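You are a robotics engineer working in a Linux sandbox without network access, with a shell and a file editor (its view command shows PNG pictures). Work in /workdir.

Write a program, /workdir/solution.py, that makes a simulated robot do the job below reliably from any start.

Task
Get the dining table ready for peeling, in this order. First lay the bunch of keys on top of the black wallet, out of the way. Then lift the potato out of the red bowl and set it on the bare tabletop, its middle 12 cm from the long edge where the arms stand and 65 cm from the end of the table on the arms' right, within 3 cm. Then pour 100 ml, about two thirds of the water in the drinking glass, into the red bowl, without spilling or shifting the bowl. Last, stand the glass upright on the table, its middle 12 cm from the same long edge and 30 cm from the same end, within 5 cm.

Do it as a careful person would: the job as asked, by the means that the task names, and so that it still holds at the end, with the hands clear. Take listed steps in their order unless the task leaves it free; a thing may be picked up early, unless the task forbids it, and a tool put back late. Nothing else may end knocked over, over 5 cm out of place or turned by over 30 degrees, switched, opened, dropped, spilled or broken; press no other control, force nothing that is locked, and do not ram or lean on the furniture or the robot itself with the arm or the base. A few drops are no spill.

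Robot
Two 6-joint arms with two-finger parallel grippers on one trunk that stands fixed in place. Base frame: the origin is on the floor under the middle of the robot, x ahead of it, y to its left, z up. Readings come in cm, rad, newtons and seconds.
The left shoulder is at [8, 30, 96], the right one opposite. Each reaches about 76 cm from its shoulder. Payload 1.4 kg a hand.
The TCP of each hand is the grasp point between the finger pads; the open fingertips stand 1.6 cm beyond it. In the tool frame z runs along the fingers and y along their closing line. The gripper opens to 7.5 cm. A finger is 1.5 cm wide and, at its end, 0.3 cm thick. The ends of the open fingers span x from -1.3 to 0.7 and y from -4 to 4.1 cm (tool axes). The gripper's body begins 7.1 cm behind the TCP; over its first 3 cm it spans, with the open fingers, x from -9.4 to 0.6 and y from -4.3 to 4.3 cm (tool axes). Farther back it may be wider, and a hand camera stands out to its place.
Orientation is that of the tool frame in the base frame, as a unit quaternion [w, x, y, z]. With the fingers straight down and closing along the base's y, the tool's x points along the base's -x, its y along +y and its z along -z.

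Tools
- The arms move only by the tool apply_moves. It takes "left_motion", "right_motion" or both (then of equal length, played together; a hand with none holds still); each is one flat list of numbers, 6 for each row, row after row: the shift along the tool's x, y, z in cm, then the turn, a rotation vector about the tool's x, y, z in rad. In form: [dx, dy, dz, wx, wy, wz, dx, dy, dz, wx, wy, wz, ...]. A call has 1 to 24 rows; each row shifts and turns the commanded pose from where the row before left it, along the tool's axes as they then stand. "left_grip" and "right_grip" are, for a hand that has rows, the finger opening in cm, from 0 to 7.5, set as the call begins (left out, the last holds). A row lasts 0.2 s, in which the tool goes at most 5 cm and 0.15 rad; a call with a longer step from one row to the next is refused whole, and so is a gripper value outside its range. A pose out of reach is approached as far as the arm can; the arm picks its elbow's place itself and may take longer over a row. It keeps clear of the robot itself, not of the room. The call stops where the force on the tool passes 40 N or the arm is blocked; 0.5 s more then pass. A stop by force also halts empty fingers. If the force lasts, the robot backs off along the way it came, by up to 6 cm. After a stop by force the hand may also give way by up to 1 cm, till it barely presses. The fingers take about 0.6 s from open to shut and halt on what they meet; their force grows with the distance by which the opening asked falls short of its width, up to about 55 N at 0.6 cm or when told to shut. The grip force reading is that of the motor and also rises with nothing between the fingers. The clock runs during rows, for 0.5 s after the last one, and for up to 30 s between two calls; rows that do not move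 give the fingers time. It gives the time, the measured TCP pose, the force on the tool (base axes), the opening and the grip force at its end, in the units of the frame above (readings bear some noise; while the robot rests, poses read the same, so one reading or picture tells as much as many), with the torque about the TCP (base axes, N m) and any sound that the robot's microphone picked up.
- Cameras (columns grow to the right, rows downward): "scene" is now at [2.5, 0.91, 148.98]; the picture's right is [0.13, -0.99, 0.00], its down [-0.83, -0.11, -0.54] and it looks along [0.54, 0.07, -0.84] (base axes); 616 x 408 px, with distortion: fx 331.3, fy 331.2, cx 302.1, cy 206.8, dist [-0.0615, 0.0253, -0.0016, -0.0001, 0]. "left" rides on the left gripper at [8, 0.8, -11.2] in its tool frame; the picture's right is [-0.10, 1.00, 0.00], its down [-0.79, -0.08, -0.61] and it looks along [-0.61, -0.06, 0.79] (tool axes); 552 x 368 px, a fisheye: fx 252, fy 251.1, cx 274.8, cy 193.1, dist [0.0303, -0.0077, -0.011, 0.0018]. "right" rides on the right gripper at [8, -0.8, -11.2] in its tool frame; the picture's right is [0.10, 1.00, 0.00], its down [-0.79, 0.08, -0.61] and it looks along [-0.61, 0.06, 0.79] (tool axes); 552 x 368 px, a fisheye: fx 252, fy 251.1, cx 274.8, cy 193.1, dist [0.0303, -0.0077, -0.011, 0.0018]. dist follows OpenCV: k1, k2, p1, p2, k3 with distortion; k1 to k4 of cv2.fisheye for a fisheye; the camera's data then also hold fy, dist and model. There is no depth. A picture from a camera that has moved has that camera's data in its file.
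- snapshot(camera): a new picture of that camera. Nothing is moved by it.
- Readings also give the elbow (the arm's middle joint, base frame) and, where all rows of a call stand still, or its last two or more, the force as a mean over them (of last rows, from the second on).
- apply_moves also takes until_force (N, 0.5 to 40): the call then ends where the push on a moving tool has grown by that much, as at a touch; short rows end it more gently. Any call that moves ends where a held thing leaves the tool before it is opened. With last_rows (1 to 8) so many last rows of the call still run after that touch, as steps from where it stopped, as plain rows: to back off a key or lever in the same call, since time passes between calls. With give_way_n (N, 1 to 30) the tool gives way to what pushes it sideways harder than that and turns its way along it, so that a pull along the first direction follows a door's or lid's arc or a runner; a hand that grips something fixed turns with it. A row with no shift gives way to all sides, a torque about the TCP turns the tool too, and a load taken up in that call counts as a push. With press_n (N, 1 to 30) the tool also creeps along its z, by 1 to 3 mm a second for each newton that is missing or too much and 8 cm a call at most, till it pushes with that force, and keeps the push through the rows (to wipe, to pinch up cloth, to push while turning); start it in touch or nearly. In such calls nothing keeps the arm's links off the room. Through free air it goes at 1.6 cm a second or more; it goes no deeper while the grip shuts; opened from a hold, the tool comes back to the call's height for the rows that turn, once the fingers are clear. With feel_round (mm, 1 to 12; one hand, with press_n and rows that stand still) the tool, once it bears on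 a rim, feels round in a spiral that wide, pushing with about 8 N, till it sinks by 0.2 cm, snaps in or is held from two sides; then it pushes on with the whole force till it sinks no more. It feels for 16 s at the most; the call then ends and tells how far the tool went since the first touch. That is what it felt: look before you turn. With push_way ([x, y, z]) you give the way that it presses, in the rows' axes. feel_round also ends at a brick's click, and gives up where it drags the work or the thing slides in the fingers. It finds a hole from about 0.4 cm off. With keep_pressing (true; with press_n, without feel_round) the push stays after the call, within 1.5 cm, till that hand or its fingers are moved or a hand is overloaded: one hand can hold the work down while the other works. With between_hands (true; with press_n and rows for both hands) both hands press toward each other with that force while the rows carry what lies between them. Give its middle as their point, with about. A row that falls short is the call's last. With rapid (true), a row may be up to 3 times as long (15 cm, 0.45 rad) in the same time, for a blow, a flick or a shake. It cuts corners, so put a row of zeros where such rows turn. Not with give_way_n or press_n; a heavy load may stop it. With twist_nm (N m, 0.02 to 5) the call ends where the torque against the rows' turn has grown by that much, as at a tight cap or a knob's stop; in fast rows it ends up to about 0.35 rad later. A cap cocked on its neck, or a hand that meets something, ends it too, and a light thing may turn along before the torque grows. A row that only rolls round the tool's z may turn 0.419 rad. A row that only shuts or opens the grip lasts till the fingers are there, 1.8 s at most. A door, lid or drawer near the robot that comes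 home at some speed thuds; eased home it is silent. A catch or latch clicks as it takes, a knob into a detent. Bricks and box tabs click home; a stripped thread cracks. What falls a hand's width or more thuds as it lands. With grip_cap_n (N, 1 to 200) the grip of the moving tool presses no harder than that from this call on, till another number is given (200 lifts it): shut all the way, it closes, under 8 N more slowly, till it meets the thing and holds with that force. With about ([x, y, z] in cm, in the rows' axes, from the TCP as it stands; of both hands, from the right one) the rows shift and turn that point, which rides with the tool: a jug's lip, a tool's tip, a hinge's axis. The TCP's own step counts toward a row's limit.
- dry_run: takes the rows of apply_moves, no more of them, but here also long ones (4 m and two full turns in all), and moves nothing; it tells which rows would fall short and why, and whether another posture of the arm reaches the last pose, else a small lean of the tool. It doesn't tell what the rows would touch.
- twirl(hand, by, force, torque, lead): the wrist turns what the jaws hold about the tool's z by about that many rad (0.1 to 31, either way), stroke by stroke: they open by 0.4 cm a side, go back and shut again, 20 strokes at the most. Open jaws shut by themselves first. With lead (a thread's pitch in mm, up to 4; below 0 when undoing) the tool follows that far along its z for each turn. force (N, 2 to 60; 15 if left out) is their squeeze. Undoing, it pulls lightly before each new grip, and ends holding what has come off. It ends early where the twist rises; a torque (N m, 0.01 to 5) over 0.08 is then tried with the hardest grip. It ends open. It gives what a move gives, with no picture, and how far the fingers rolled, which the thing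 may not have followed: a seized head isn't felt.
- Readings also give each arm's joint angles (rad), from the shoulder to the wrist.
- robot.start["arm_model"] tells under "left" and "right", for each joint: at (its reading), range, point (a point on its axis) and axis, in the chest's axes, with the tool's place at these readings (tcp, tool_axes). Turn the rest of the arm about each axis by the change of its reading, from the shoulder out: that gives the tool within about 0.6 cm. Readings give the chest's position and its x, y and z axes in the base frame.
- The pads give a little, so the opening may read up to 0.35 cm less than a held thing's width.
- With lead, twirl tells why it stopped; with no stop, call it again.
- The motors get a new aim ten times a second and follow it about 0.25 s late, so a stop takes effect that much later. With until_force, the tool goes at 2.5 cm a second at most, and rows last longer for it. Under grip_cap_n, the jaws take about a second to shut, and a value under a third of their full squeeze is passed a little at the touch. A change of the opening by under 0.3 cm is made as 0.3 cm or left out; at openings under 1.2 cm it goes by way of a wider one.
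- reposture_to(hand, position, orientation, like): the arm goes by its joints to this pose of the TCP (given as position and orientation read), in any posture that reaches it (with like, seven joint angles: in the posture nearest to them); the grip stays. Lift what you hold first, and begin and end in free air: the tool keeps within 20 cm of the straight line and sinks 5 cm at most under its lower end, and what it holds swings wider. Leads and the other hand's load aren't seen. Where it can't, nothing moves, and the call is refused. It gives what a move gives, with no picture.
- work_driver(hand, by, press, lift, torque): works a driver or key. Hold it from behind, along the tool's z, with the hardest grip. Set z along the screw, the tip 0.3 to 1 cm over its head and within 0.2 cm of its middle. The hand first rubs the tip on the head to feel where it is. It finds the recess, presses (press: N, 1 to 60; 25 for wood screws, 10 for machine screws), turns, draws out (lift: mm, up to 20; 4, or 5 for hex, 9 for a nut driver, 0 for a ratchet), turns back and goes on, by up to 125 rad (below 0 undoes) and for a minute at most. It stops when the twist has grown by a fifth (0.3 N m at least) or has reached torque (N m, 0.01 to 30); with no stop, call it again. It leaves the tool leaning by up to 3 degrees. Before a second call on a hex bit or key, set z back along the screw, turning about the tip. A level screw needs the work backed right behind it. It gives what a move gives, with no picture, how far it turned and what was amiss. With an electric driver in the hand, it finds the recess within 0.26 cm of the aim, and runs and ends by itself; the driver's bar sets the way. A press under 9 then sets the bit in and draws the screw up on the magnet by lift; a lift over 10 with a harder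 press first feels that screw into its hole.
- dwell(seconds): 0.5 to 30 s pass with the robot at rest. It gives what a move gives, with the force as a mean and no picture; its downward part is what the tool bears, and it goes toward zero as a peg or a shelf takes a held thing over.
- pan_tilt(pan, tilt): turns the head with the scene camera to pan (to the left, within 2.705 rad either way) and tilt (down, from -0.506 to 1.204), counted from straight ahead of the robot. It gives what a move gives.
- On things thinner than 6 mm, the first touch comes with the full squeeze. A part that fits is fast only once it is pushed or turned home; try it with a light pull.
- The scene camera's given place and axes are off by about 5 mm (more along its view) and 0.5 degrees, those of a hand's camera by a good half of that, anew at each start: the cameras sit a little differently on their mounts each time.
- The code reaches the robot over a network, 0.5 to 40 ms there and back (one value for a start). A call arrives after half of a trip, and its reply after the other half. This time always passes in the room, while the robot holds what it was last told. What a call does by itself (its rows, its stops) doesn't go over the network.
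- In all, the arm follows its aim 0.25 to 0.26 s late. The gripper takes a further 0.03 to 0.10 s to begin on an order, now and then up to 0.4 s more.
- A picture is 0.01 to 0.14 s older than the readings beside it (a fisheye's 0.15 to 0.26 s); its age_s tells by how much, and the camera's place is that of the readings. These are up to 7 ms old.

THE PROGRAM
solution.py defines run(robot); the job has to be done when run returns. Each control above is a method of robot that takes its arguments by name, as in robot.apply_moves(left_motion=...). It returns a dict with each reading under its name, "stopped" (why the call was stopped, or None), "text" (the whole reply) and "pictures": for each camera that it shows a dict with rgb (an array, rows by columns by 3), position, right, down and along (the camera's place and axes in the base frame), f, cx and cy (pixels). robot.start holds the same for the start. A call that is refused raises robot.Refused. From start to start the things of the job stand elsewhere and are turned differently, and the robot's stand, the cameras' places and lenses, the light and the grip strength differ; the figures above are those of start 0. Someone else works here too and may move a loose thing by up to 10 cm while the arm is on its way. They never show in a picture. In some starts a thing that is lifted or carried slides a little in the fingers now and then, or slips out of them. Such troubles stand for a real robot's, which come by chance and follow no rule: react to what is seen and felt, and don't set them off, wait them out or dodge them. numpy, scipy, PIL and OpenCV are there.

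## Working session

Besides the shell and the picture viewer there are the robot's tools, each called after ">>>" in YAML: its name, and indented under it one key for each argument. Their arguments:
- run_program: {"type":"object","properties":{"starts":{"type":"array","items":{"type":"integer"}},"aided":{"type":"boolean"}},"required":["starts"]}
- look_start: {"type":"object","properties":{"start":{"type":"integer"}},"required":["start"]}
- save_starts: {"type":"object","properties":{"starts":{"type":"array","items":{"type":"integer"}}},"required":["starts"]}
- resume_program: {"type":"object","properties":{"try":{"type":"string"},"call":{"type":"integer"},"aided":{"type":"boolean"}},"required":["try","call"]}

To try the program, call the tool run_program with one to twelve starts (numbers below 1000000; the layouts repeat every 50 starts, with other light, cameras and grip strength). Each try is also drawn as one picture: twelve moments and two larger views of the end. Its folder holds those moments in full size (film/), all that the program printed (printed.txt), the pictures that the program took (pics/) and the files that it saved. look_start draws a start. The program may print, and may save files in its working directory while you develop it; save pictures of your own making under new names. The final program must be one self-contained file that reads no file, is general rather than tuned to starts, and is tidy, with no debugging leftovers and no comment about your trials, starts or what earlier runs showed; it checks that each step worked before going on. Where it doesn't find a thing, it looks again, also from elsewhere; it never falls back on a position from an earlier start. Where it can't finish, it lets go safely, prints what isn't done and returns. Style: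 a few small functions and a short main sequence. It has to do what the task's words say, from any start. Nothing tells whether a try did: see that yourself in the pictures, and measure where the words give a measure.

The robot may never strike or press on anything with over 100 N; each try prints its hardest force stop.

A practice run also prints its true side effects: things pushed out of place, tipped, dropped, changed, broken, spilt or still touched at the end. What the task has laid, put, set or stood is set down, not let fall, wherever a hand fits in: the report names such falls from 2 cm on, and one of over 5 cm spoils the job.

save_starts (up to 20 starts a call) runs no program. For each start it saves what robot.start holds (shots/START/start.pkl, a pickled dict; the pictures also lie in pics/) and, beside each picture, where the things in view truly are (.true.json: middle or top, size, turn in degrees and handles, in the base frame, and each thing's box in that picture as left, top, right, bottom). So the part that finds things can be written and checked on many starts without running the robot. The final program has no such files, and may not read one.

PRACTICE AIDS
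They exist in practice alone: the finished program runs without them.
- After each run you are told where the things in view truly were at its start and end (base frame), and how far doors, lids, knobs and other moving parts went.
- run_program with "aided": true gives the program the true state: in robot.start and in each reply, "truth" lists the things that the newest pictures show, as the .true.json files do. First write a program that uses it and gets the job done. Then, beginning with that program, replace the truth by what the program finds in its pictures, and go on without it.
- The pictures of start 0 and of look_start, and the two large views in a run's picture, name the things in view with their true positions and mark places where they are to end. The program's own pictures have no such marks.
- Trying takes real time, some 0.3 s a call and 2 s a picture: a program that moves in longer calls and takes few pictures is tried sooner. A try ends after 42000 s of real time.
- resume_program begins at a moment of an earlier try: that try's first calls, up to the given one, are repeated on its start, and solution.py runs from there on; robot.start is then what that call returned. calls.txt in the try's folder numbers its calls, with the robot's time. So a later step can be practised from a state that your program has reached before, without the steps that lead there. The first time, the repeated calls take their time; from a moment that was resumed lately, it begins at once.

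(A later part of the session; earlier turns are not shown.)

View /tmp/m.png

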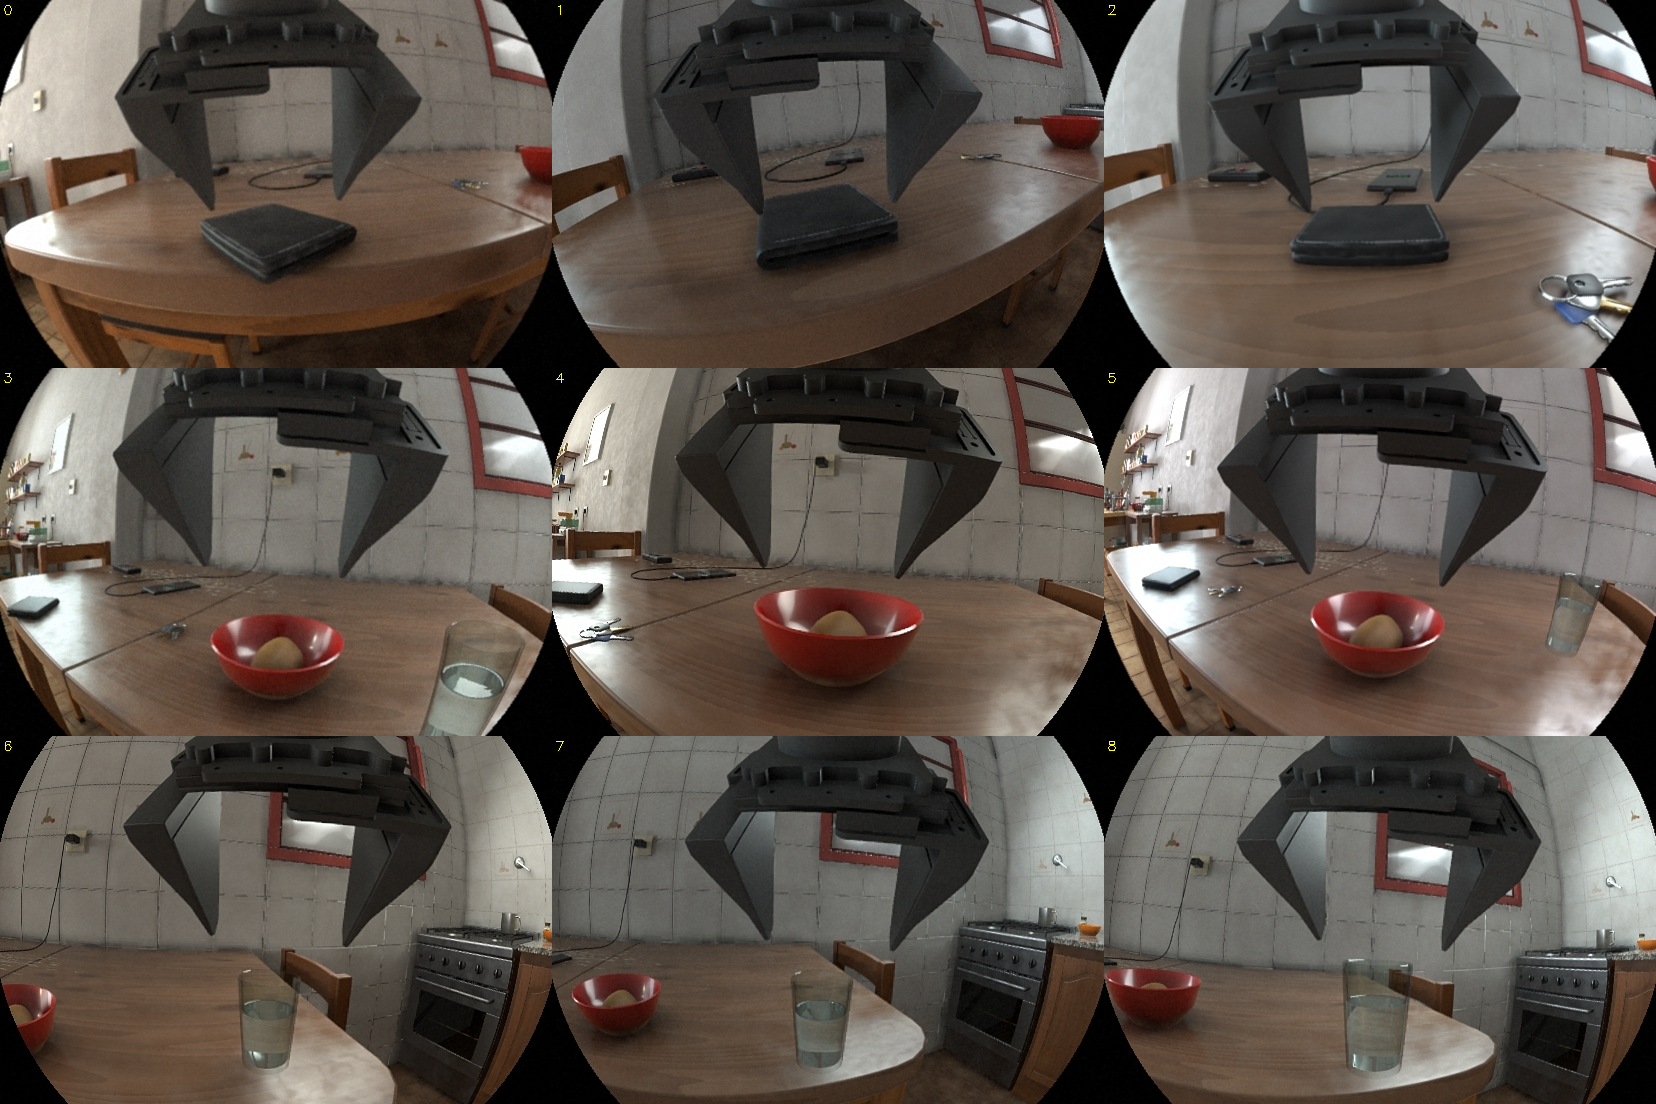

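```bash
cd /workdir; ls -la . dev runs | head -120
```

```text
.:
total 60
drwxr-xr-x  8 agent agent  4096 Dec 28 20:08 .
drwxr-xr-x 22 root  root   4096 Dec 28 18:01 ..
drwxr-xr-x  2 agent agent  4096 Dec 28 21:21 __pycache__
drwxr-xr-x  2 agent agent  4096 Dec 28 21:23 dev
drwxr-xr-x  2 agent agent  4096 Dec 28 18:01 pics
drwxr-xr-x 35 agent agent  4096 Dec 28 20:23 runs
drwxr-xr-x 22 agent agent  4096 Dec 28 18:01 shots
-rw-r--r--  1 agent agent 24442 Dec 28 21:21 solution.py
drwxr-xr-x  3 agent agent  4096 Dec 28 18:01 start0

dev:
total 188852
drwxr-xr-x 2 agent agent      4096 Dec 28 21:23 .
drwxr-xr-x 8 agent agent      4096 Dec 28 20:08 ..
-rw-r--r-- 1 agent agent       676 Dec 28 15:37 a1.py
-rw-r--r-- 1 agent agent       257 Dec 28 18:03 a10.py
-rw-r--r-- 1 agent agent       920 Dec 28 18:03 a11.py
-rw-r--r-- 1 agent agent       503 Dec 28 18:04 a12.py
-rw-r--r-- 1 agent agent      1372 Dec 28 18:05 a13.py
-rw-r--r-- 1 agent agent      1095 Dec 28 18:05 a14.py
-rw-r--r-- 1 agent agent      1832 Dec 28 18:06 a15.py
-rw-r--r-- 1 agent agent       794 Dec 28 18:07 a16.py
-rw-r--r-- 1 agent agent      1293 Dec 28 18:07 a17.py
-rw-r--r-- 1 agent agent       192 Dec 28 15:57 a2.py
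-rw-r--r-- 1 agent agent       982 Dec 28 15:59 a3.py
-rw-r--r-- 1 agent agent      1422 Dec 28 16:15 a4.py
-rw-r--r-- 1 agent agent       653 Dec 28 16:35 a5.py
-rw-r--r-- 1 agent agent       678 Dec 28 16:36 a6.py
-rw-r--r-- 1 agent agent      1021 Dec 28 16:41 a7.py
-rw-r--r-- 1 agent agent       640 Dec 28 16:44 a8.py
-rw-r--r-- 1 agent agent       999 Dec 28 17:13 a9.py
-rw-r--r-- 1 agent agent       615 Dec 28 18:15 b1.py
-rw-r--r-- 1 agent agent      1604 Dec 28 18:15 b2.py
-rw-r--r-- 1 agent agent       933 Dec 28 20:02 b3.py
-rw-r--r-- 1 agent agent      1168 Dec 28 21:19 b4.py
-rw-r--r-- 1 agent agent       519 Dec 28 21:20 b5.py
-rw-r--r-- 1 agent agent       740 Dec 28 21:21 b6.py
-rw-r--r-- 1 agent agent       324 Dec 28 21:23 b7.py
-rw-r--r-- 1 agent agent      1403 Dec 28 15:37 cam0.py
-rw-r--r-- 1 agent agent       876 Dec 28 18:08 dbg.py
-rw-r--r-- 1 agent agent      1408 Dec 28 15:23 e1.py
-rw-r--r-- 1 agent agent      1528 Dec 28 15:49 e2.py
-rw-r--r-- 1 agent agent      1926 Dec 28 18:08 e3.py
-rw-r--r-- 1 agent agent       877 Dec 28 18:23 e4.py
-rw-r--r-- 1 agent agent      2219 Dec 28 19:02 e5.py
-rw-r--r-- 1 agent agent      2635 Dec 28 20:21 e6.py
-rw-r--r-- 1 agent agent 193055661 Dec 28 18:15 heads.pkl
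-rw-r--r-- 1 agent agent       565 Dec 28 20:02 k1.py
-rw-r--r-- 1 agent agent      1610 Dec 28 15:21 kin.py
-rw-r--r-- 1 agent agent       867 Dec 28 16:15 ld.py
-rw-r--r-- 1 agent agent      3472 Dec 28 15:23 lib0.py
-rw-r--r-- 1 agent agent     22781 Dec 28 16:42 man.pkl
-rw-r--r-- 1 agent agent      3096 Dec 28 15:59 man.py
-rw-r--r-- 1 agent agent      3286 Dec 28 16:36 man2.py
-rwxr-xr-x 1 agent agent       124 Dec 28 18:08 mk.sh
-rw-r--r-- 1 agent agent       866 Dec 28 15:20 montage.py
-rw-r--r-- 1 agent agent       637 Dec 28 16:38 o0
-rw-r--r-- 1 agent agent       477 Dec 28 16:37 o1
-rw-r--r-- 1 agent agent     15015 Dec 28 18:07 obs.pkl
-rw-r--r-- 1 agent agent      1115 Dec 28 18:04 off.py
-rw-r--r-- 1 agent agent      9578 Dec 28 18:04 old_p1.py
-rw-r--r-- 1 agent agent      9724 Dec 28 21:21 p1_see.py
-rw-r--r-- 1 agent agent      5761 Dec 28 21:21 p2_things.py
-rw-r--r-- 1 agent agent      8957 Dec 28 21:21 p3_arm.py
-rw-r--r-- 1 agent agent     27899 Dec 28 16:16 reg.pkl
-rw-r--r-- 1 agent agent     24442 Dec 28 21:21 sol.py

runs:
total 140
drwxr-xr-x 35 agent agent 4096 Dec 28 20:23 .
drwxr-xr-x  8 agent agent 4096 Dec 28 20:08 ..
drwxr-xr-x  3 agent agent 4096 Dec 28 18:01 002_start6
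drwxr-xr-x  2 agent agent 4096 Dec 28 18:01 003_start0
drwxr-xr-x  2 agent agent 4096 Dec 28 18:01 004_start1
drwxr-xr-x  2 agent agent 4096 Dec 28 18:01 004_start10
drwxr-xr-x  2 agent agent 4096 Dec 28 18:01 004_start12
drwxr-xr-x  2 agent agent 4096 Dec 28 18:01 004_start13
drwxr-xr-x  2 agent agent 4096 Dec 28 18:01 004_start2
drwxr-xr-x  2 agent agent 4096 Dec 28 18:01 004_start3
drwxr-xr-x  2 agent agent 4096 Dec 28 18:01 004_start4
drwxr-xr-x  2 agent agent 4096 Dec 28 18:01 004_start5
drwxr-xr-x  2 agent agent 4096 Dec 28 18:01 004_start6
drwxr-xr-x  2 agent agent 4096 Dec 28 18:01 004_start7
drwxr-xr-x  2 agent agent 4096 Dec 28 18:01 004_start8
drwxr-xr-x  2 agent agent 4096 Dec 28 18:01 004_start9
drwxr-xr-x  4 agent agent 4096 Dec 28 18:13 005_start1
drwxr-xr-x  4 agent agent 4096 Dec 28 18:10 005_start6
drwxr-xr-x  4 agent agent 4096 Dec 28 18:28 006_start1
drwxr-xr-x  4 agent agent 4096 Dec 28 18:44 007_start1
drwxr-xr-x  4 agent agent 4096 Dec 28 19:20 008_start1
drwxr-xr-x  4 agent agent 4096 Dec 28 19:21 008_start4
drwxr-xr-x  4 agent agent 4096 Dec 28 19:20 008_start7
drwxr-xr-x  4 agent agent 4096 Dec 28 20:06 009_start1
drwxr-xr-x  4 agent agent 4096 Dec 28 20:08 009_start10
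drwxr-xr-x  4 agent agent 4096 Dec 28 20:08 009_start11
drwxr-xr-x  4 agent agent 4096 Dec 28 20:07 009_start9
drwxr-xr-x  4 agent agent 4096 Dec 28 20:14 010_start1
drwxr-xr-x  4 agent agent 4096 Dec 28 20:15 010_start10
drwxr-xr-x  4 agent agent 4096 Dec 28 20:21 010_start11
drwxr-xr-x  4 agent agent 4096 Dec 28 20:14 010_start9
drwxr-xr-x  4 agent agent 4096 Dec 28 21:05 011_start1
drwxr-xr-x  4 agent agent 4096 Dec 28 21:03 011_start10
drwxr-xr-x  4 agent agent 4096 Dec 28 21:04 011_start11
drwxr-xr-x  4 agent agent 4096 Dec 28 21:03 011_start9
```

```bash
cd /workdir/dev; cat p1_see.py; cat p2_things.py
```

```text
"""Keys onto the wallet, potato onto the table, 100 ml into the bowl, glass back down.

Lengths are in cm, in the base frame. The head camera finds the table and the things on it.
The room's straight lines in the hand cameras show how far each arm's joint readings are off,
and the hand cameras then guide the fingers over the last stretch.
"""
import cv2
import numpy as np
from scipy.optimize import brentq, least_squares
from scipy.spatial.transform import Rotation

TOP = 79.0                                   # height of the tabletop
TABLE_DEPTH, TABLE_LENGTH, TABLE_THICK = 82.0, 140.0, 3.4
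UP = np.array([0.0, 0.0, 1.0])
GREY = (1, 1, 1)                             # mixes of log red, green and blue


class Failed(Exception):
    """A step cannot be finished."""


# ---------------------------------------------------------------- geometry and search

def turn(vector):
    return Rotation.from_rotvec(vector).as_matrix()


def turn_of(matrix):
    return Rotation.from_matrix(matrix).as_rotvec()


def norm(vector):
    return np.linalg.norm(vector, axis=-1)


def xyz(x, y, z):
    return np.stack(np.broadcast_arrays(x, y, z), -1).astype(float)


def circle(radius, angle, z):
    return xyz(radius * np.cos(angle), radius * np.sin(angle), z)


def grid(*axes):
    return np.stack(np.meshgrid(*axes, indexing="ij"), -1).reshape(-1, len(axes)).astype(float)


def best_of(score, candidates):
    """The candidate (a row) with the highest score."""
    parts = np.array_split(candidates, len(candidates) // 400 + 1)
    return candidates[np.concatenate([score(part) for part in parts]).argmax()]


def climb(score, guess, spread, rounds=20, count=200):
    """Maximise a vectorised score near a guess by the cross-entropy method."""
    random = np.random.default_rng(0)
    mean, cov = np.array(guess, float), np.diag(np.square(spread))
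    for _ in range(rounds):
        tries = random.multivariate_normal(mean, cov, count)
        steps = tries[np.argsort(-score(tries))[:count // 8]] - mean
        mean, cov = mean + steps.mean(0), 0.3 * cov + 0.7 * steps.T @ steps / len(steps)
    return mean, float(score(mean[None])[0])


# ---------------------------------------------------------------- pictures

def blur(image, sigma):
    return cv2.GaussianBlur(image, (0, 0), sigma)


def sample(image, pixels):
    """Bilinear look-up at any array of (column, row); zero outside the image."""
    flat = pixels.astype(np.float32).reshape(len(pixels), -1, 2)
    return cv2.remap(image, flat, None, cv2.INTER_LINEAR).reshape(pixels.shape[:-1] + image.shape[2:])


class View:
    """A picture, its camera, and a mask of the pixels that show the room."""

    def __init__(self, picture):
        self.rgb = picture["rgb"].astype(np.float32)
        self.place = np.array(picture["position"], float)
        self.axes = turn(turn_of(np.transpose([picture[k] for k in ("right", "down", "along")])))
        self.focal = np.float32([picture["f"], picture.get("fy", picture["f"])])
        self.centre = np.float32([picture["cx"], picture["cy"]])
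        self.dist = np.float32(picture.get("dist", np.zeros(5)))
        self.fisheye = picture.get("model") == "fisheye"
        self.clear = np.zeros(self.rgb.shape[:2], np.float32)
        self.clear[3:-3, 3:-3] = 1
        if self.fisheye:
            rows, columns = np.indices(self.clear.shape)
            self.clear[np.hypot(columns - self.centre[0], rows - self.centre[1]) > 1.05 * self.focal[0]] = 0

    def project(self, points):
        x, y, z = np.moveaxis(np.float32(points - self.place) @ np.float32(self.axes), -1, 0)
        k = self.dist
        if self.fisheye:
            r = np.sqrt(x * x + y * y) + 1e-6
            angle = np.arctan2(r, z)
            a2 = np.minimum(angle * angle, 2)
            scale = angle * (1 + a2 * (k[0] + a2 * (k[1] + a2 * (k[2] + a2 * k[3])))) / r
            u, v = x * scale, y * scale
        else:
            x, y = x / np.maximum(z, 1), y / np.maximum(z, 1)
            r2 = np.minimum(x * x + y * y, 3)
            scale = 1 + r2 * (k[0] + r2 * (k[1] + r2 * k[4]))
            u = x * scale + 2 * k[2] * x * y + k[3] * (r2 + 2 * x * x)
            v = y * scale + 2 * k[3] * x * y + k[2] * (r2 + 2 * y * y)
        return np.stack([u * self.focal[0] + self.centre[0], v * self.focal[1] + self.centre[1]], -1)

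    def rays(self, pixels):
        lens = np.array([[self.focal[0], 0, self.centre[0]], [0, self.focal[1], self.centre[1]], [0, 0, 1]], float)
        undistort = cv2.fisheye.undistortPoints if self.fisheye else cv2.undistortPoints
        rays = xyz(*undistort(pixels[:, None].astype(float), lens, self.dist.astype(float))[:, 0].T, 1)
        return rays / norm(rays)[:, None] @ self.axes.T

    def hide(self, points, margin=0):
        """Mask out a convex body."""
        ahead = points[(points - self.place) @ self.axes[:, 2] > 0.5]
        if len(ahead) > 2:
            hull = cv2.convexHull(np.int32(self.project(ahead)))
            cv2.fillConvexPoly(self.clear, hull, 0)
            cv2.polylines(self.clear, [hull], True, 0, 2 * margin + 1)

    def slopes(self, mix, sigma):
        """Gradient of a mix of the log colours, squashed so that faint and strong edges count alike."""
        slope = np.dstack(np.gradient(blur(np.log(self.rgb + 15) @ np.float32(mix), sigma))[::-1])
        size = norm(slope)
        return slope * (self.clear / (size + 3 * np.median(size[self.clear > 0]) + 1e-4))[..., None]

    def edge(self, slopes, line):
        """Gradient across (toward the left as one goes) and along each piece of a line in space."""
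        pixels = self.project(line)
        way = np.diff(pixels, axis=-2)
        dx, dy = np.moveaxis(way, -1, 0) / (np.sqrt(way[..., 0] ** 2 + way[..., 1] ** 2) + 1e-6)
        gx, gy = np.moveaxis(sample(slopes, pixels[..., 1:, :] - way / 2), -1, 0)
        return gx * dy - gy * dx, gx * dx + gy * dy


def edge_points(view):
    """For each edge pixel its ray, the normal of the plane through it and the camera, and a weight."""
    slope = np.dstack(np.gradient(blur(np.sqrt(view.rgb.mean(2) + 20), 1.1))[::-1])
    size = norm(slope) + 1e-6
    way, pixels = slope / size[..., None], np.dstack(np.indices(size.shape)[::-1])
    before, after = sample(size, pixels - way), sample(size, pixels + way)
    faint = np.percentile(size[view.clear > 0], 40)
    crest = (view.clear > 0) & (size > faint) & (size > before) & (size > after)
    way, before, after, size = way[crest], before[crest], after[crest], size[crest]
    pixels = pixels[crest] + way * ((before - after) / (before + after - 2 * size) / 2)[:, None]
    rays = view.rays(pixels)
    normals = np.cross(rays, view.rays(pixels + way[:, ::-1] * [1, -1]))
    return rays, normals / norm(normals)[:, None], np.minimum(size / faint / 5, 1)


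def line_sharpness(rays, normals, weights, axis, angles, width):
    """How well the edges gather into lines along one axis, for small turns about the other two."""
    b, c = (axis + 1) % 3, (axis + 2) % 3
    off_axis = 1 - rays[:, axis] ** 2
    use = (abs(normals[:, axis]) < 0.27 * np.sqrt(off_axis)) & (off_axis > 0.1)
    rays, normals, weights, off_axis = rays[use], normals[use], weights[use], off_axis[use]
    rising = normals[:, c] * rays[:, b] > normals[:, b] * rays[:, c]
    drift = grid(angles, angles) @ (rays[:, [b, c]].T * rays[:, axis] / off_axis)
    count = int(16 / width)
    spot = (np.arctan2(rays[:, c], rays[:, b]) - drift + 4 + 8 * rising) / width
    low = spot.astype(int) + count * np.arange(len(spot))[:, None]
    votes = sum(np.bincount((low + k).ravel(), (weights * share).ravel(), count * len(spot))
                for k, share in ((0, 1 - spot % 1), (1, spot % 1)))
    votes = np.float32(votes).reshape(len(spot), count)
    peaks = np.maximum(cv2.GaussianBlur(votes, (7, 1), 1) - cv2.blur(votes, (15, 1)), 0)
    return np.moveaxis(np.square(peaks).sum(1).reshape(1, len(angles), -1), [0, 1, 2], [axis, b, c])


def true_axes(view, reach):
    """The camera's axes, turned by up to about reach degrees till the room's lines run true."""
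    rays, normals, weights = edge_points(view)
    into_room = np.eye(3)
    for step, count in ((1.25, reach // 1.25), (0.4, 4), (0.1, 4)):
        angles, width = np.radians(step * np.arange(-count, count + 1)), np.radians(max(0.14, step / 4))
        total = sum(line_sharpness(rays @ into_room.T, normals @ into_room.T, weights, axis, angles, width)
                    for axis in range(3))
        into_room = turn(angles[list(np.unravel_index(total.argmax(), total.shape))]) @ into_room
    return into_room @ view.axes


def find_table(views):
    """The near right corner of the tabletop, by its outline and the joint across its middle, and the fit."""
    deep, long = TABLE_DEPTH, TABLE_LENGTH
    ends = [((0, 8, z), (0, long - 8, z)) for z in (0, -TABLE_THICK)] + [((deep, 2, 0), (deep, long - 2, 0))]
    ends += [((8, y, 0), (deep, y, 0)) for y in (0, long / 2 - 0.4, long / 2 + 0.4, long)]
    lines = np.array([np.linspace(a, b, 50) for a, b in ends])

    def score(corners, slopes):
        edges = [view.edge(slope, lines + corners[:, None, None]) for view, slope in zip(views, slopes)]
        fit = np.mean([(abs(across) - abs(along)).mean((1, 2)) for across, along in edges], 0)
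        return fit - 0.015 * (corners[:, 2] - TOP) ** 2

    coarse, fine = [[view.slopes(GREY, sigma) for view in views] for sigma in (2.0, 1.0)]
    corner = best_of(lambda c: score(c, coarse), grid(np.arange(30, 75), np.arange(-100, -40), [TOP]))
    near = grid(np.arange(-3, 3.1, 0.3), np.arange(-1.5, 1.6, 0.3), np.arange(-2, 2.1, 0.4))
    return climb(lambda c: score(c, fine), best_of(lambda c: score(c, fine), corner + near), [0.2] * 3, 10)


# ---------------------------------------------------------------- the things

WOOD, STEEL, BLACK, RED = (140, 100, 78), (130, 128, 124), (42, 42, 42), (140, 30, 28)
BLUE, BRASS, PEEL = (65, 85, 150), (145, 115, 50), (150, 115, 62)


def tints(rgb):
    """Brightness, red over green and green over blue, all as logarithms."""
    return np.log(np.float32(rgb) + 15) @ np.float32([[0.12, 1, 0], [0.12, -1, 1], [0.12, 0, -1]])


class Sketch:
    """A low thing, found by its colours as seen from above. A pose is (x, y, z, yaw)."""

    def __init__(self, name, paint, ground, level, radius, height, step, turns, sure):
        self.name, self.level, self.radius, self.height = name, TOP + level, radius, height
        self.step, self.yaws, self.sure = step, np.radians(np.arange(0, turns, 22.5)), sure
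        x, y = np.mgrid[-9:9:0.05, -9:9:0.05]
        image = np.full(x.shape + (3,), ground, np.float32)
        for inside, colour in paint(x, y):
            image[inside] = colour
        near = cv2.distanceTransform(np.uint8((image == ground).all(2)), cv2.DIST_L2, 3) * 0.05 < 3 * step
        every = (slice(None, None, round(step / 0.05)),) * 2
        self.points = xyz(x, y, 0)[every][near[every]]
        self.tints = tints(blur(image, 0.5 * step / 0.05))[every][near[every]]

    def likeness(self, view, image, poses):
        """Correlation with the picture for each pose."""
        points = poses[:, None, :3] + self.points @ turn(-poses[:, 3:] * UP)
        seen = sample(image, view.project(points))
        weight, seen = seen[..., 3:], seen[..., :3]
        total = weight.sum(1, keepdims=True) + 1e-6
        a, b = [t - (t * weight).sum(1, keepdims=True) / total for t in (seen, self.tints[None])]
        ab, aa, bb = [((t * weight).sum(1, keepdims=True) / total).sum((1, 2)) for t in (a * b, a * a, b * b)]
        return ab / np.sqrt((aa + 0.002) * (bb + 0.002)) * np.minimum(1, 1.3 * weight.mean((1, 2)))

    def find(self, view, low, high):
        """The best pose between two corners (x, y), and its likeness."""
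        per_cm = view.focal[0] / norm(xyz(*(low + high) / 2, TOP) - view.place)
        coarse, fine = [np.dstack([tints(blur(view.rgb, max(0.5, k * self.step * per_cm))), view.clear])
                        for k in (0.6, 0.3)]
        xs, ys = [np.arange(a, b, 2 * self.step) for a, b in zip(low, high)]
        pose = best_of(lambda p: self.likeness(view, coarse, p), grid(xs, ys, [self.level], self.yaws))
        return climb(lambda p: self.likeness(view, fine, p) - 0.02 * (p[:, 2] - self.level) ** 2,
                     pose, [self.step, self.step, 0.3, 0.15])


def paint_keys(x, y):
    """Three keys fanned out from a ring; the middle one points along x."""
    ring = np.hypot(x + 2.3, y)
    layers = [(abs(ring - 1.15) < 0.12, STEEL)]
    for angle, head, blade in ((-0.56, BLUE, STEEL), (0, STEEL, BRASS), (0.56, BLACK, STEEL)):
        along = (x + 2.3) * np.cos(angle) + y * np.sin(angle)
        aside = y * np.cos(angle) - (x + 2.3) * np.sin(angle)
        layers += [((abs(along - 4.2) < 1.45) & (abs(aside) < 0.42), blade),
                   ((along - 1.85) ** 4 + aside ** 4 < 1.15 ** 4, head)]
    return layers


def paint_wallet(x, y):
    return [((abs(x) < 5.5) & (abs(y) < 4.6), BLACK)]


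def paint_potato(x, y):
    return [(np.hypot(x / 4.2, y / 2.85) < 1, PEEL)]


class Vessel:
    """A round thing, found by its outline: radii at heights, and the colour mix that it raises."""

    def __init__(self, name, heights, radii, mix, sure):
        self.name, self.radius, self.height, self.mix, self.sure = name, radii[-1], heights[-1], mix, sure
        self.z = np.linspace(heights[0], heights[-1], 16)
        self.r = np.interp(self.z, heights, radii)

    def outline(self, eye):
        """The outline in the vessel's own frame, anticlockwise as seen from each eye."""
        away, bearing = np.hypot(eye[:, :1], eye[:, 1:2]), np.arctan2(eye[:, 1:2], eye[:, :1])
        side = np.arccos(np.clip((self.r + np.gradient(self.r, self.z) * (eye[:, 2:] - self.z)) / away, -1, 1))
        sweep = np.linspace(0, 1, 16)[1:-1]
        rim = side[:, -1:] + sweep * (2 * np.pi * (eye[:, 2:] > self.z[-1]) - 2 * side[:, -1:])
        return np.concatenate([circle(self.r, bearing + side, self.z), circle(self.r[-1], bearing + rim, self.z[-1]),
                               circle(self.r, bearing - side, self.z)[:, ::-1]], 1)

    def match(self, view, slopes, feet):
        line = feet[:, None] + self.outline(view.place - feet)
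        return view.edge(slopes, line)[0].mean(1) - 0.03 * (feet[:, 2] - TOP) ** 2

    def find(self, view, low, high):
        """The best pose (of the foot's middle) between two corners (x, y), and its match."""
        coarse, fine = view.slopes(self.mix, 2.5 if view.fisheye else 1.5), view.slopes(self.mix, 1.0)
        xs, ys = [np.arange(a, b, 0.3 if view.fisheye else 0.6) for a, b in zip(low, high)]
        foot = best_of(lambda f: self.match(view, coarse, f), grid(xs, ys, [TOP]))
        foot = climb(lambda f: self.match(view, coarse, f), foot, [0.4, 0.4, 0.3], 10)[0]
        foot, match = climb(lambda f: self.match(view, fine, f), foot, [0.15] * 3, 12)
        return np.r_[foot, 0], match


KEYS = Sketch("keys", paint_keys, WOOD, 0.4, 3.7, 0.7, 0.4, 360, 0.5)
KEYS_ON_WALLET = Sketch("keys", paint_keys, BLACK, 2.2, 3.7, 2.5, 0.4, 360, 0.5)
WALLET = Sketch("wallet", paint_wallet, WOOD, 1.2, 6.5, 1.8, 0.9, 180, 0.6)
POTATO_IN_BOWL = Sketch("potato", paint_potato, RED, 2.7, 4.2, 4.9, 0.6, 180, 0.55)
POTATO = Sketch("potato", paint_potato, WOOD, 2.2, 4.2, 4.4, 0.6, 180, 0.55)
BOWL = Vessel("bowl", (1.5, 3, 4.5, 5.9), (5.5, 6.35, 7.05, 7.48), (1, -0.6, -0.4), 0.55)
GLASS = Vessel("glass", (0.5, 11), (2.83, 3.37), (-1, 0, 0), 0.4)
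```

```bash
cd /workdir/dev; cat p3_arm.py; cat dbg.py; cat e6.py; cat ld.py; cat off.py; cat mk.sh
```

```text
# ---------------------------------------------------------------- the arms

JOINTS = [0, 1, 3, 4, 5, 6]                  # the third reading is no joint
LOOSE = [0, 4, 5, 6]                         # joints whose readings are off, and by about how much
LOOSE_BY = np.radians([0.4, 4, 1.5, 4])
STICKING = np.radians([0.2, 0.6, 0, 0.35, 0.35, 0.25, 0.25])    # how far each joint trails its aim
PARKED = np.array([-1.2, 0.1, 0, 1.5, 0.9, 1.57, 0])
OPEN = 7.5
FINGER_TIP = np.array([0.7, 0, 1.6])         # the corner that touches first, in tool axes
FINGER_EDGES = np.array([np.linspace(a, b, 16) for a, b in (
    ((-4.22, 3.75, -4), (-1.58, 3.75, 0.3)), ((0.7, 4.02, 1.5), (0.7, 4.36, -0.8)), ((0.7, 4.36, -0.8), (0.7, 5.7, -4.2)))])
FINGER_BODY = np.array([(0.9, 0, 1.9), (-1.6, 0, 1.9), (0.9, 0.6, 1.9), (0.9, 2.6, -4.5), (0.9, 2.8, -6.5), (-5.5, 0, -6.5)])


def hand_axes(heading, pitch):
    """Tool axes with the fingers along a heading, pitched down, and closing level."""
    return Rotation.from_euler("ZY", [heading, np.pi / 2 + pitch]).as_matrix()


def eased(count):
    share = np.linspace(0, 1, count + 1)
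    return share * share * (3 - 2 * share)


class Arm:
    """One arm. All poses are true ones: the joint offsets found so far are taken into account."""

    def __init__(self, robot, side):
        self.robot, self.side, self.state = robot, side, robot.start
        model, chest = robot.start["arm_model"][side], np.array(robot.start["chest position"])
        self.home, self.limits = np.array(model["at"]), np.array(model["range"])
        self.hinges, self.pivots = np.array(model["axis"]), model["point"] + chest
        self.home_tool = model["tcp"] + chest, turn(turn_of(np.transpose(model["tool_axes"])))
        self.offsets, self.lead, self.mount, self.sightings = np.zeros(7), np.zeros(7), None, []

    def read(self, name):
        return np.array(self.state[f"{self.side}_{name}"])

    def chain(self, joints):
        """Tool position and axes, and each joint's pivot and hinge, by the arm's model."""
        spin, shift, pivots, hinges = np.eye(3), np.zeros(3), [], []
        for step, pivot, hinge in zip(turn(self.hinges * (joints - self.home)[:, None]), self.pivots, self.hinges):
            pivots.append(spin @ pivot + shift)
            hinges.append(spin @ hinge)
            spin, shift = spin @ step, shift + spin @ (pivot - step @ pivot)
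        return spin @ self.home_tool[0] + shift, spin @ self.home_tool[1], np.array(pivots), np.array(hinges)

    def drift(self):
        """The offsets turn the hand everywhere, but leave its position right in the home posture."""
        return self.chain(self.home + self.offsets)[0] - self.home_tool[0]

    def pose(self):
        position, axes = self.chain(self.read("joint angles") + self.offsets)[:2]
        return position - self.drift(), axes

    def joints_for(self, position, axes, joints=None):
        """The joint readings at a pose, or None where it is out of reach."""
        joints, goal = np.array(self.home if joints is None else joints), position + self.drift()
        for _ in range(40):
            at, now, pivots, hinges = self.chain(joints + self.offsets)
            miss = np.r_[goal - at, 20 * turn_of(axes @ now.T)]
            if norm(miss) < 0.005:
                return joints
            rates = np.c_[np.cross(hinges, at - pivots), 20 * hinges][JOINTS]
            step = np.linalg.solve(rates @ rates.T + 0.3 * np.eye(6), rates @ miss)
            joints[JOINTS] = np.clip(joints[JOINTS] + step * min(1, 0.4 / norm(step)),
                                     *(self.limits[JOINTS] + [0.04, -0.04]).T)
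        return None

    def reaches(self, position, axes):
        return self.joints_for(position, axes) is not None

    def bearing(self, point):
        return np.arctan2(point[1] - self.pivots[0, 1], point[0] - self.pivots[0, 0])

    def play(self, postures, grip=None, **options):
        """Go through a list of joint postures, one row each, aiming ahead by the joints' friction."""
        poses = []
        for joints, step in zip(postures, np.diff(postures, axis=0, prepend=postures[:1])):
            self.lead = np.clip(self.lead + 3 * step, -STICKING, STICKING)
            poses.append(self.chain(joints + self.lead)[:2])
        rows = [np.r_[a.T @ (q - p), turn_of(a.T @ b)] for (p, a), (q, b) in zip(poses, poses[1:])]
        if grip is not None:
            options[f"{self.side}_grip"] = float(grip)
        self.state = self.robot.apply_moves(**{f"{self.side}_motion": np.ravel(rows).tolist()}, **options)
        if self.state["stopped"]:
            self.lead = np.zeros(7)
        return self.state["stopped"]

    def travel(self, posture_at, speed=12, spin=0.35, **options):
        """Follow a path of postures (a function of 0..1) at a mean speed in cm/s and rad/s, in gentle calls."""
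        poses = [self.chain(posture_at(share))[:2] for share in np.linspace(0, 1, 9)]
        rows = 40 * max(max(norm(q - p) / speed, norm(turn_of(b @ a.T)) / spin)
                        for (p, a), (q, b) in zip(poses, poses[1:]))
        calls = int(rows // 24) + 1
        for call in range(calls):
            shares = (call + eased(max(2, int(np.ceil(rows / calls))))) / calls
            stopped = self.play([posture_at(share) for share in shares], **options)
            if stopped:
                return stopped
        return None

    def swing(self, joints):
        start = self.read("joint angles")
        return self.travel(lambda share: start + share * (joints - start))

    def follow(self, pose_at, **options):
        """Follow a path of poses (a function of 0..1)."""
        start = self.read("joint angles")

        def posture_at(share):
            joints = self.joints_for(*pose_at(share), start) if share else start
            if joints is None:
                raise Failed(f"the {self.side} arm does not reach far enough")
            return joints

        return self.travel(posture_at, **options)

    def move(self, position, axes=None, **options):
        here, now = self.pose()
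        twist = np.zeros(3) if axes is None else turn_of(axes @ now.T)
        return self.follow(lambda share: (here + share * (position - here), turn(share * twist) @ now), **options)

    def settle(self, position, axes, within=0.15, **options):
        """Move, and make up for what the soft joints fall short."""
        for _ in range(4):
            stopped = self.move(position, axes, **options)
            here, now = self.pose()
            if stopped or max(norm(here - position), 12 * norm(turn_of(axes @ now.T))) < within:
                break
        return stopped

    def grip(self, width, rows=5, **options):
        self.play([self.read("joint angles")] * (rows + 1), width, **options)
        return float(self.read("width"))

    def look(self):
        """A picture from the hand's camera, with the gripper masked out."""
        self.state = self.robot.dwell(seconds=0.5)
        view = View(self.robot.snapshot(camera=self.side)["pictures"][self.side])
        position, axes = self.chain(self.read("joint angles"))[:2]
        view.place, view.axes = axes.T @ (view.place - position), axes.T @ view.axes
        if self.mount is None:
            self.mount = mount_shift(view)
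        view.place += self.mount
        for side in (1, -1):
            view.hide((FINGER_BODY + [0, self.read("width") / 2 - 0.15, 0]) * [1, side, 1], 3)
        view.hide(grid([1.0, -9.4], [-6.3, -3, 0, 3, 6.3], [-5.4, -8, -11]), 3)
        self.eye = view.place, view.axes
        return self.placed(view)

    def placed(self, view):
        position, axes = self.pose()
        view.place, view.axes = position + axes @ self.eye[0], axes @ self.eye[1]
        return view

    def calibrate(self, view):
        """Refit the joint offsets, with the orientation that the room's lines give in one more view."""
        axes = true_axes(view, 4 if len(self.sightings) > 1 else 13) @ self.eye[1].T
        self.sightings.append((self.read("joint angles"), axes))

        def misses(loose):
            self.offsets[LOOSE] = loose
            off = [turn_of(self.chain(joints + self.offsets)[1] @ seen.T) for joints, seen in self.sightings]
            return np.r_[np.ravel(off) / np.radians(0.3), 0.5 * loose / LOOSE_BY]

        self.offsets[LOOSE] = least_squares(misses, self.offsets[LOOSE], loss="soft_l1", x_scale=0.01).x
        return self.placed(view)


def mount_shift(view):
    """How far a hand camera sits off its given place, by the open fingers' outline (view in tool axes)."""
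    edges, shift = np.concatenate([FINGER_EDGES, FINGER_EDGES * [1, -1, 1]]), np.zeros(3)
    for sigma, spread in ((2.5, 0.25), (1.0, 0.1)):
        slopes = view.slopes(GREY, sigma)
        shift = climb(lambda s: abs(view.edge(slopes, edges - s[:, None, None])[0]).mean((1, 2))
                      - 0.1 * np.square(s).sum(1), shift, [spread] * 3, 12)[0]
    return shift


import pickle
np.set_printoptions(precision=2,suppress=True,linewidth=170)
class Rec:
    def __init__(s,robot):
        s.r=robot; s.log=[('start',{},robot.start)]; s.start=robot.start; s.Refused=robot.Refused; s.truth={}; s.note(robot.start)
    def note(s,o): s.truth.update({t['name']:t for t in o.get('truth') or []})
    def __getattr__(s,n):
        def f(**k):
            o=getattr(s.r,n)(**k); s.log.append((n,k,o)); s.note(o)
            if o.get('stopped'): print('   [call',len(s.log)-1,'stopped:',o['stopped'],']')
            return o
        return f
    def save(s): pickle.dump(s.log,open('log.pkl','wb'))
def show(a,tag=''):
    p,R=a.pose(); print(len(a.robot.log)-1,tag,a.side,'t',a.state['time'],'at',p,'ypr',Rotation.from_matrix(R@hand_axes(0,0).T).as_euler('ZYX',degrees=True),'F',a.read('contact_force'),'w',a.read('width'),a.read('gripper_force'))
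def run(robot):
    robot=Rec(robot)
    try: main(robot)
    finally: robot.save()
def lower(arm, position, axes, press):
    arm.settle(position + 1.0 * UP, axes, within=.25)
    for depth in (press, press+.7, press+1.4):
        arm.move(position - depth * UP, axes, speed=3)
        short = arm.pose()[0][2] - position[2] + depth
        if short > 0.45:
            return short
    return 0
def main(robot):
    L,R=Arm(robot,'left'),Arm(robot,'right'); room=np.eye(3); rad=np.radians
    for p,ax in (((36,26,103),hand_axes(0,rad(40))),((38,20,104),hand_axes(rad(-25),rad(50)))):
        L.move(np.array(p,float),ax); L.calibrate(L.look(),room); print(np.degrees(L.offsets),L.mount)
    def T():
        robot.snapshot(camera='left'); t=robot.truth['bunch of keys']; return np.array(t['centre']),rad(t['yaw'])
    def rel():
        t=robot.truth['bunch of keys']; p,A=L.pose(); a=rad(t['yaw']); y=A[:,1]
        return turn(-a*UP)@(p+A@FINGER_TIP-t['centre']),round((t['yaw']-np.degrees(np.arctan2(-y[0],y[1])))%360),t['tilt']
    tb=robot.truth['dining table']['top']; home=xyz(tb[0]-41+7,10,TOP); rnd=np.random.default_rng(int(100*L.read('position')[0]+1e5*abs(L.offsets[4])))
    V=[(8,200),(8,25),(14,14)]
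    nxt=rnd.uniform(0,180)
    for i in range(36):
        k,yaw=T(); c1,c2=V[i%3]; b=L.bearing(k); want=nxt; nxt=(nxt+rnd.uniform(25,60))%180; off=rnd.choice([-.3,-.7,-1.1]); st=None
        d=(yaw-rad(want)-b+np.pi/2)%np.pi-np.pi/2
        for f in np.linspace(1,0,20):
            h=b+f*np.clip(d,-rad(55),rad(55)); ax=hand_axes(h,rad(42)); g=xyz(k[0],k[1],TOP)+circle(off,yaw,0)-ax@FINGER_TIP
            if L.reaches(g+circle(1,b,-2),ax) and L.reaches(g+circle(1,b,5),ax): break
        L.move(g+3*UP,ax,grip=7.5,spin=.45); sh=lower(L,g,ax,.9); before=rel(); z=L.pose()[0][2]
        w=[L.grip(0,4,grip_cap_n=c1)]
        if c2!=c1: w.append(L.grip(0,3,grip_cap_n=c2))
        rise=L.pose()[0][2]-z
        L.move(L.pose()[0]+4*UP,speed=4); w.append(float(L.read('width'))); yaw=T()[1]; after=rel()
        if w[-1]>.02:
            d=(rad(nxt)-(yaw-h)+np.pi/2)%np.pi-np.pi/2
            for at,dd in ((home+[4,-6,0],0),(home,np.clip(d,-rad(40),rad(40)))):
                ax=hand_axes(L.bearing(at)+dd,rad(42)); g=at-ax@FINGER_TIP
                st=L.move(g+3*UP,ax,speed=8); w.append(float(L.read('width')))
                if st: break
            if not st: L.move(g-.3*UP,ax,speed=4)
        print('TRIAL %3d'%(before[1]%180),V[i%3],'short %.2f'%sh,*before[:2],'rise %.2f'%rise,w,*after,'OK' if len(w)>=4 and not st and w[-1]>.02 else 'LOST')
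        L.move(L.pose()[0],grip=7.5); L.move(L.pose()[0]+5*UP)
import pickle,numpy as np,cv2,time,sys,glob,os
from montage import montage
np.set_printoptions(precision=2,suppress=True,linewidth=190)
def load(run):
    "list of dicts: cam, pic, state (last readings), truth"
    log=pickle.load(open(f'/workdir/runs/{run}/log.pkl','rb')); out=[]; T={}
    for i,(n,k,o) in enumerate(log):
        if 'left_position' in o: st=o
        T=dict(T); T.update({t['name']:t for t in o.get('truth') or []})
        for c,p in o.get('pictures',{}).items(): out.append(dict(call=i,cam=c,pic=p,state=st,truth=T))
    return out
def dots(im,uv,col=(0,255,0),S=1,r=10):
    for u in np.reshape(uv,(-1,2)):
        if np.all(np.abs(u)<5000): cv2.circle(im,tuple(np.round(((u+.5)*S-.5)*16).astype(int)),r,col,-1,cv2.LINE_AA,4)
def bgr(v): return v.rgb[...,::-1].astype(np.uint8).copy()
R4=[f'004_start{s}' for s in (1,2,3,4,5,6,7,8,9,10,12,13)]
"offline helper: views with orientation corrected by the fitted joint offsets"
from ld import *; from p1_see import *; import kin
MAN=pickle.load(open('/workdir/dev/man.pkl','rb'))
def offsets(run,side,m):
    D=[d for d in MAN[run] if d[1]==side]
    ex=lambda x:np.radians([x[0],0,0,0,x[1],x[2],x[3]])
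    def res(x): return np.r_[np.ravel([np.degrees(turn_of(kin.fk(m,q+ex(x))[1]@kin.fk(m,q)[1].T))-w for k,c,w,q in D]),x[0]*.5]
    return ex(least_squares(res,np.zeros(4),loss='soft_l1',f_scale=.3).x)
def views(run):
    P=load(run); M=P[0]['state']['arm_model']; O={s:offsets(run,s,M[s]) for s in M}
    for p in P:
        v=p['view']=View(p['pic']); s=p['cam']
        if s!='scene':
            q=np.array(p['state'][s+'_joint angles']); a,A,_=kin.fk(M[s],q); b,B,_=kin.fk(M[s],q+O[s])
            t=np.array(p["state"][s+"_position"]); v.place=t+b-a+B@A.T@(v.place-t); v.axes=B@A.T@v.axes; p['shift']=b-a; p['off']=np.degrees(O[s])
            cv2.fillPoly(v.clear,[np.array([(205,148),(225,148),(228,270),(322,270),(325,148),(355,148),(455,250),(455,300),(400,368),(150,368),(105,265)])],0)
    return P
#!/bin/sh
cd /workdir/dev; cat p1_see.py p2_things.py p3_arm.py "$@" > ../solution.py; python3 -m py_compile ../solution.py
```

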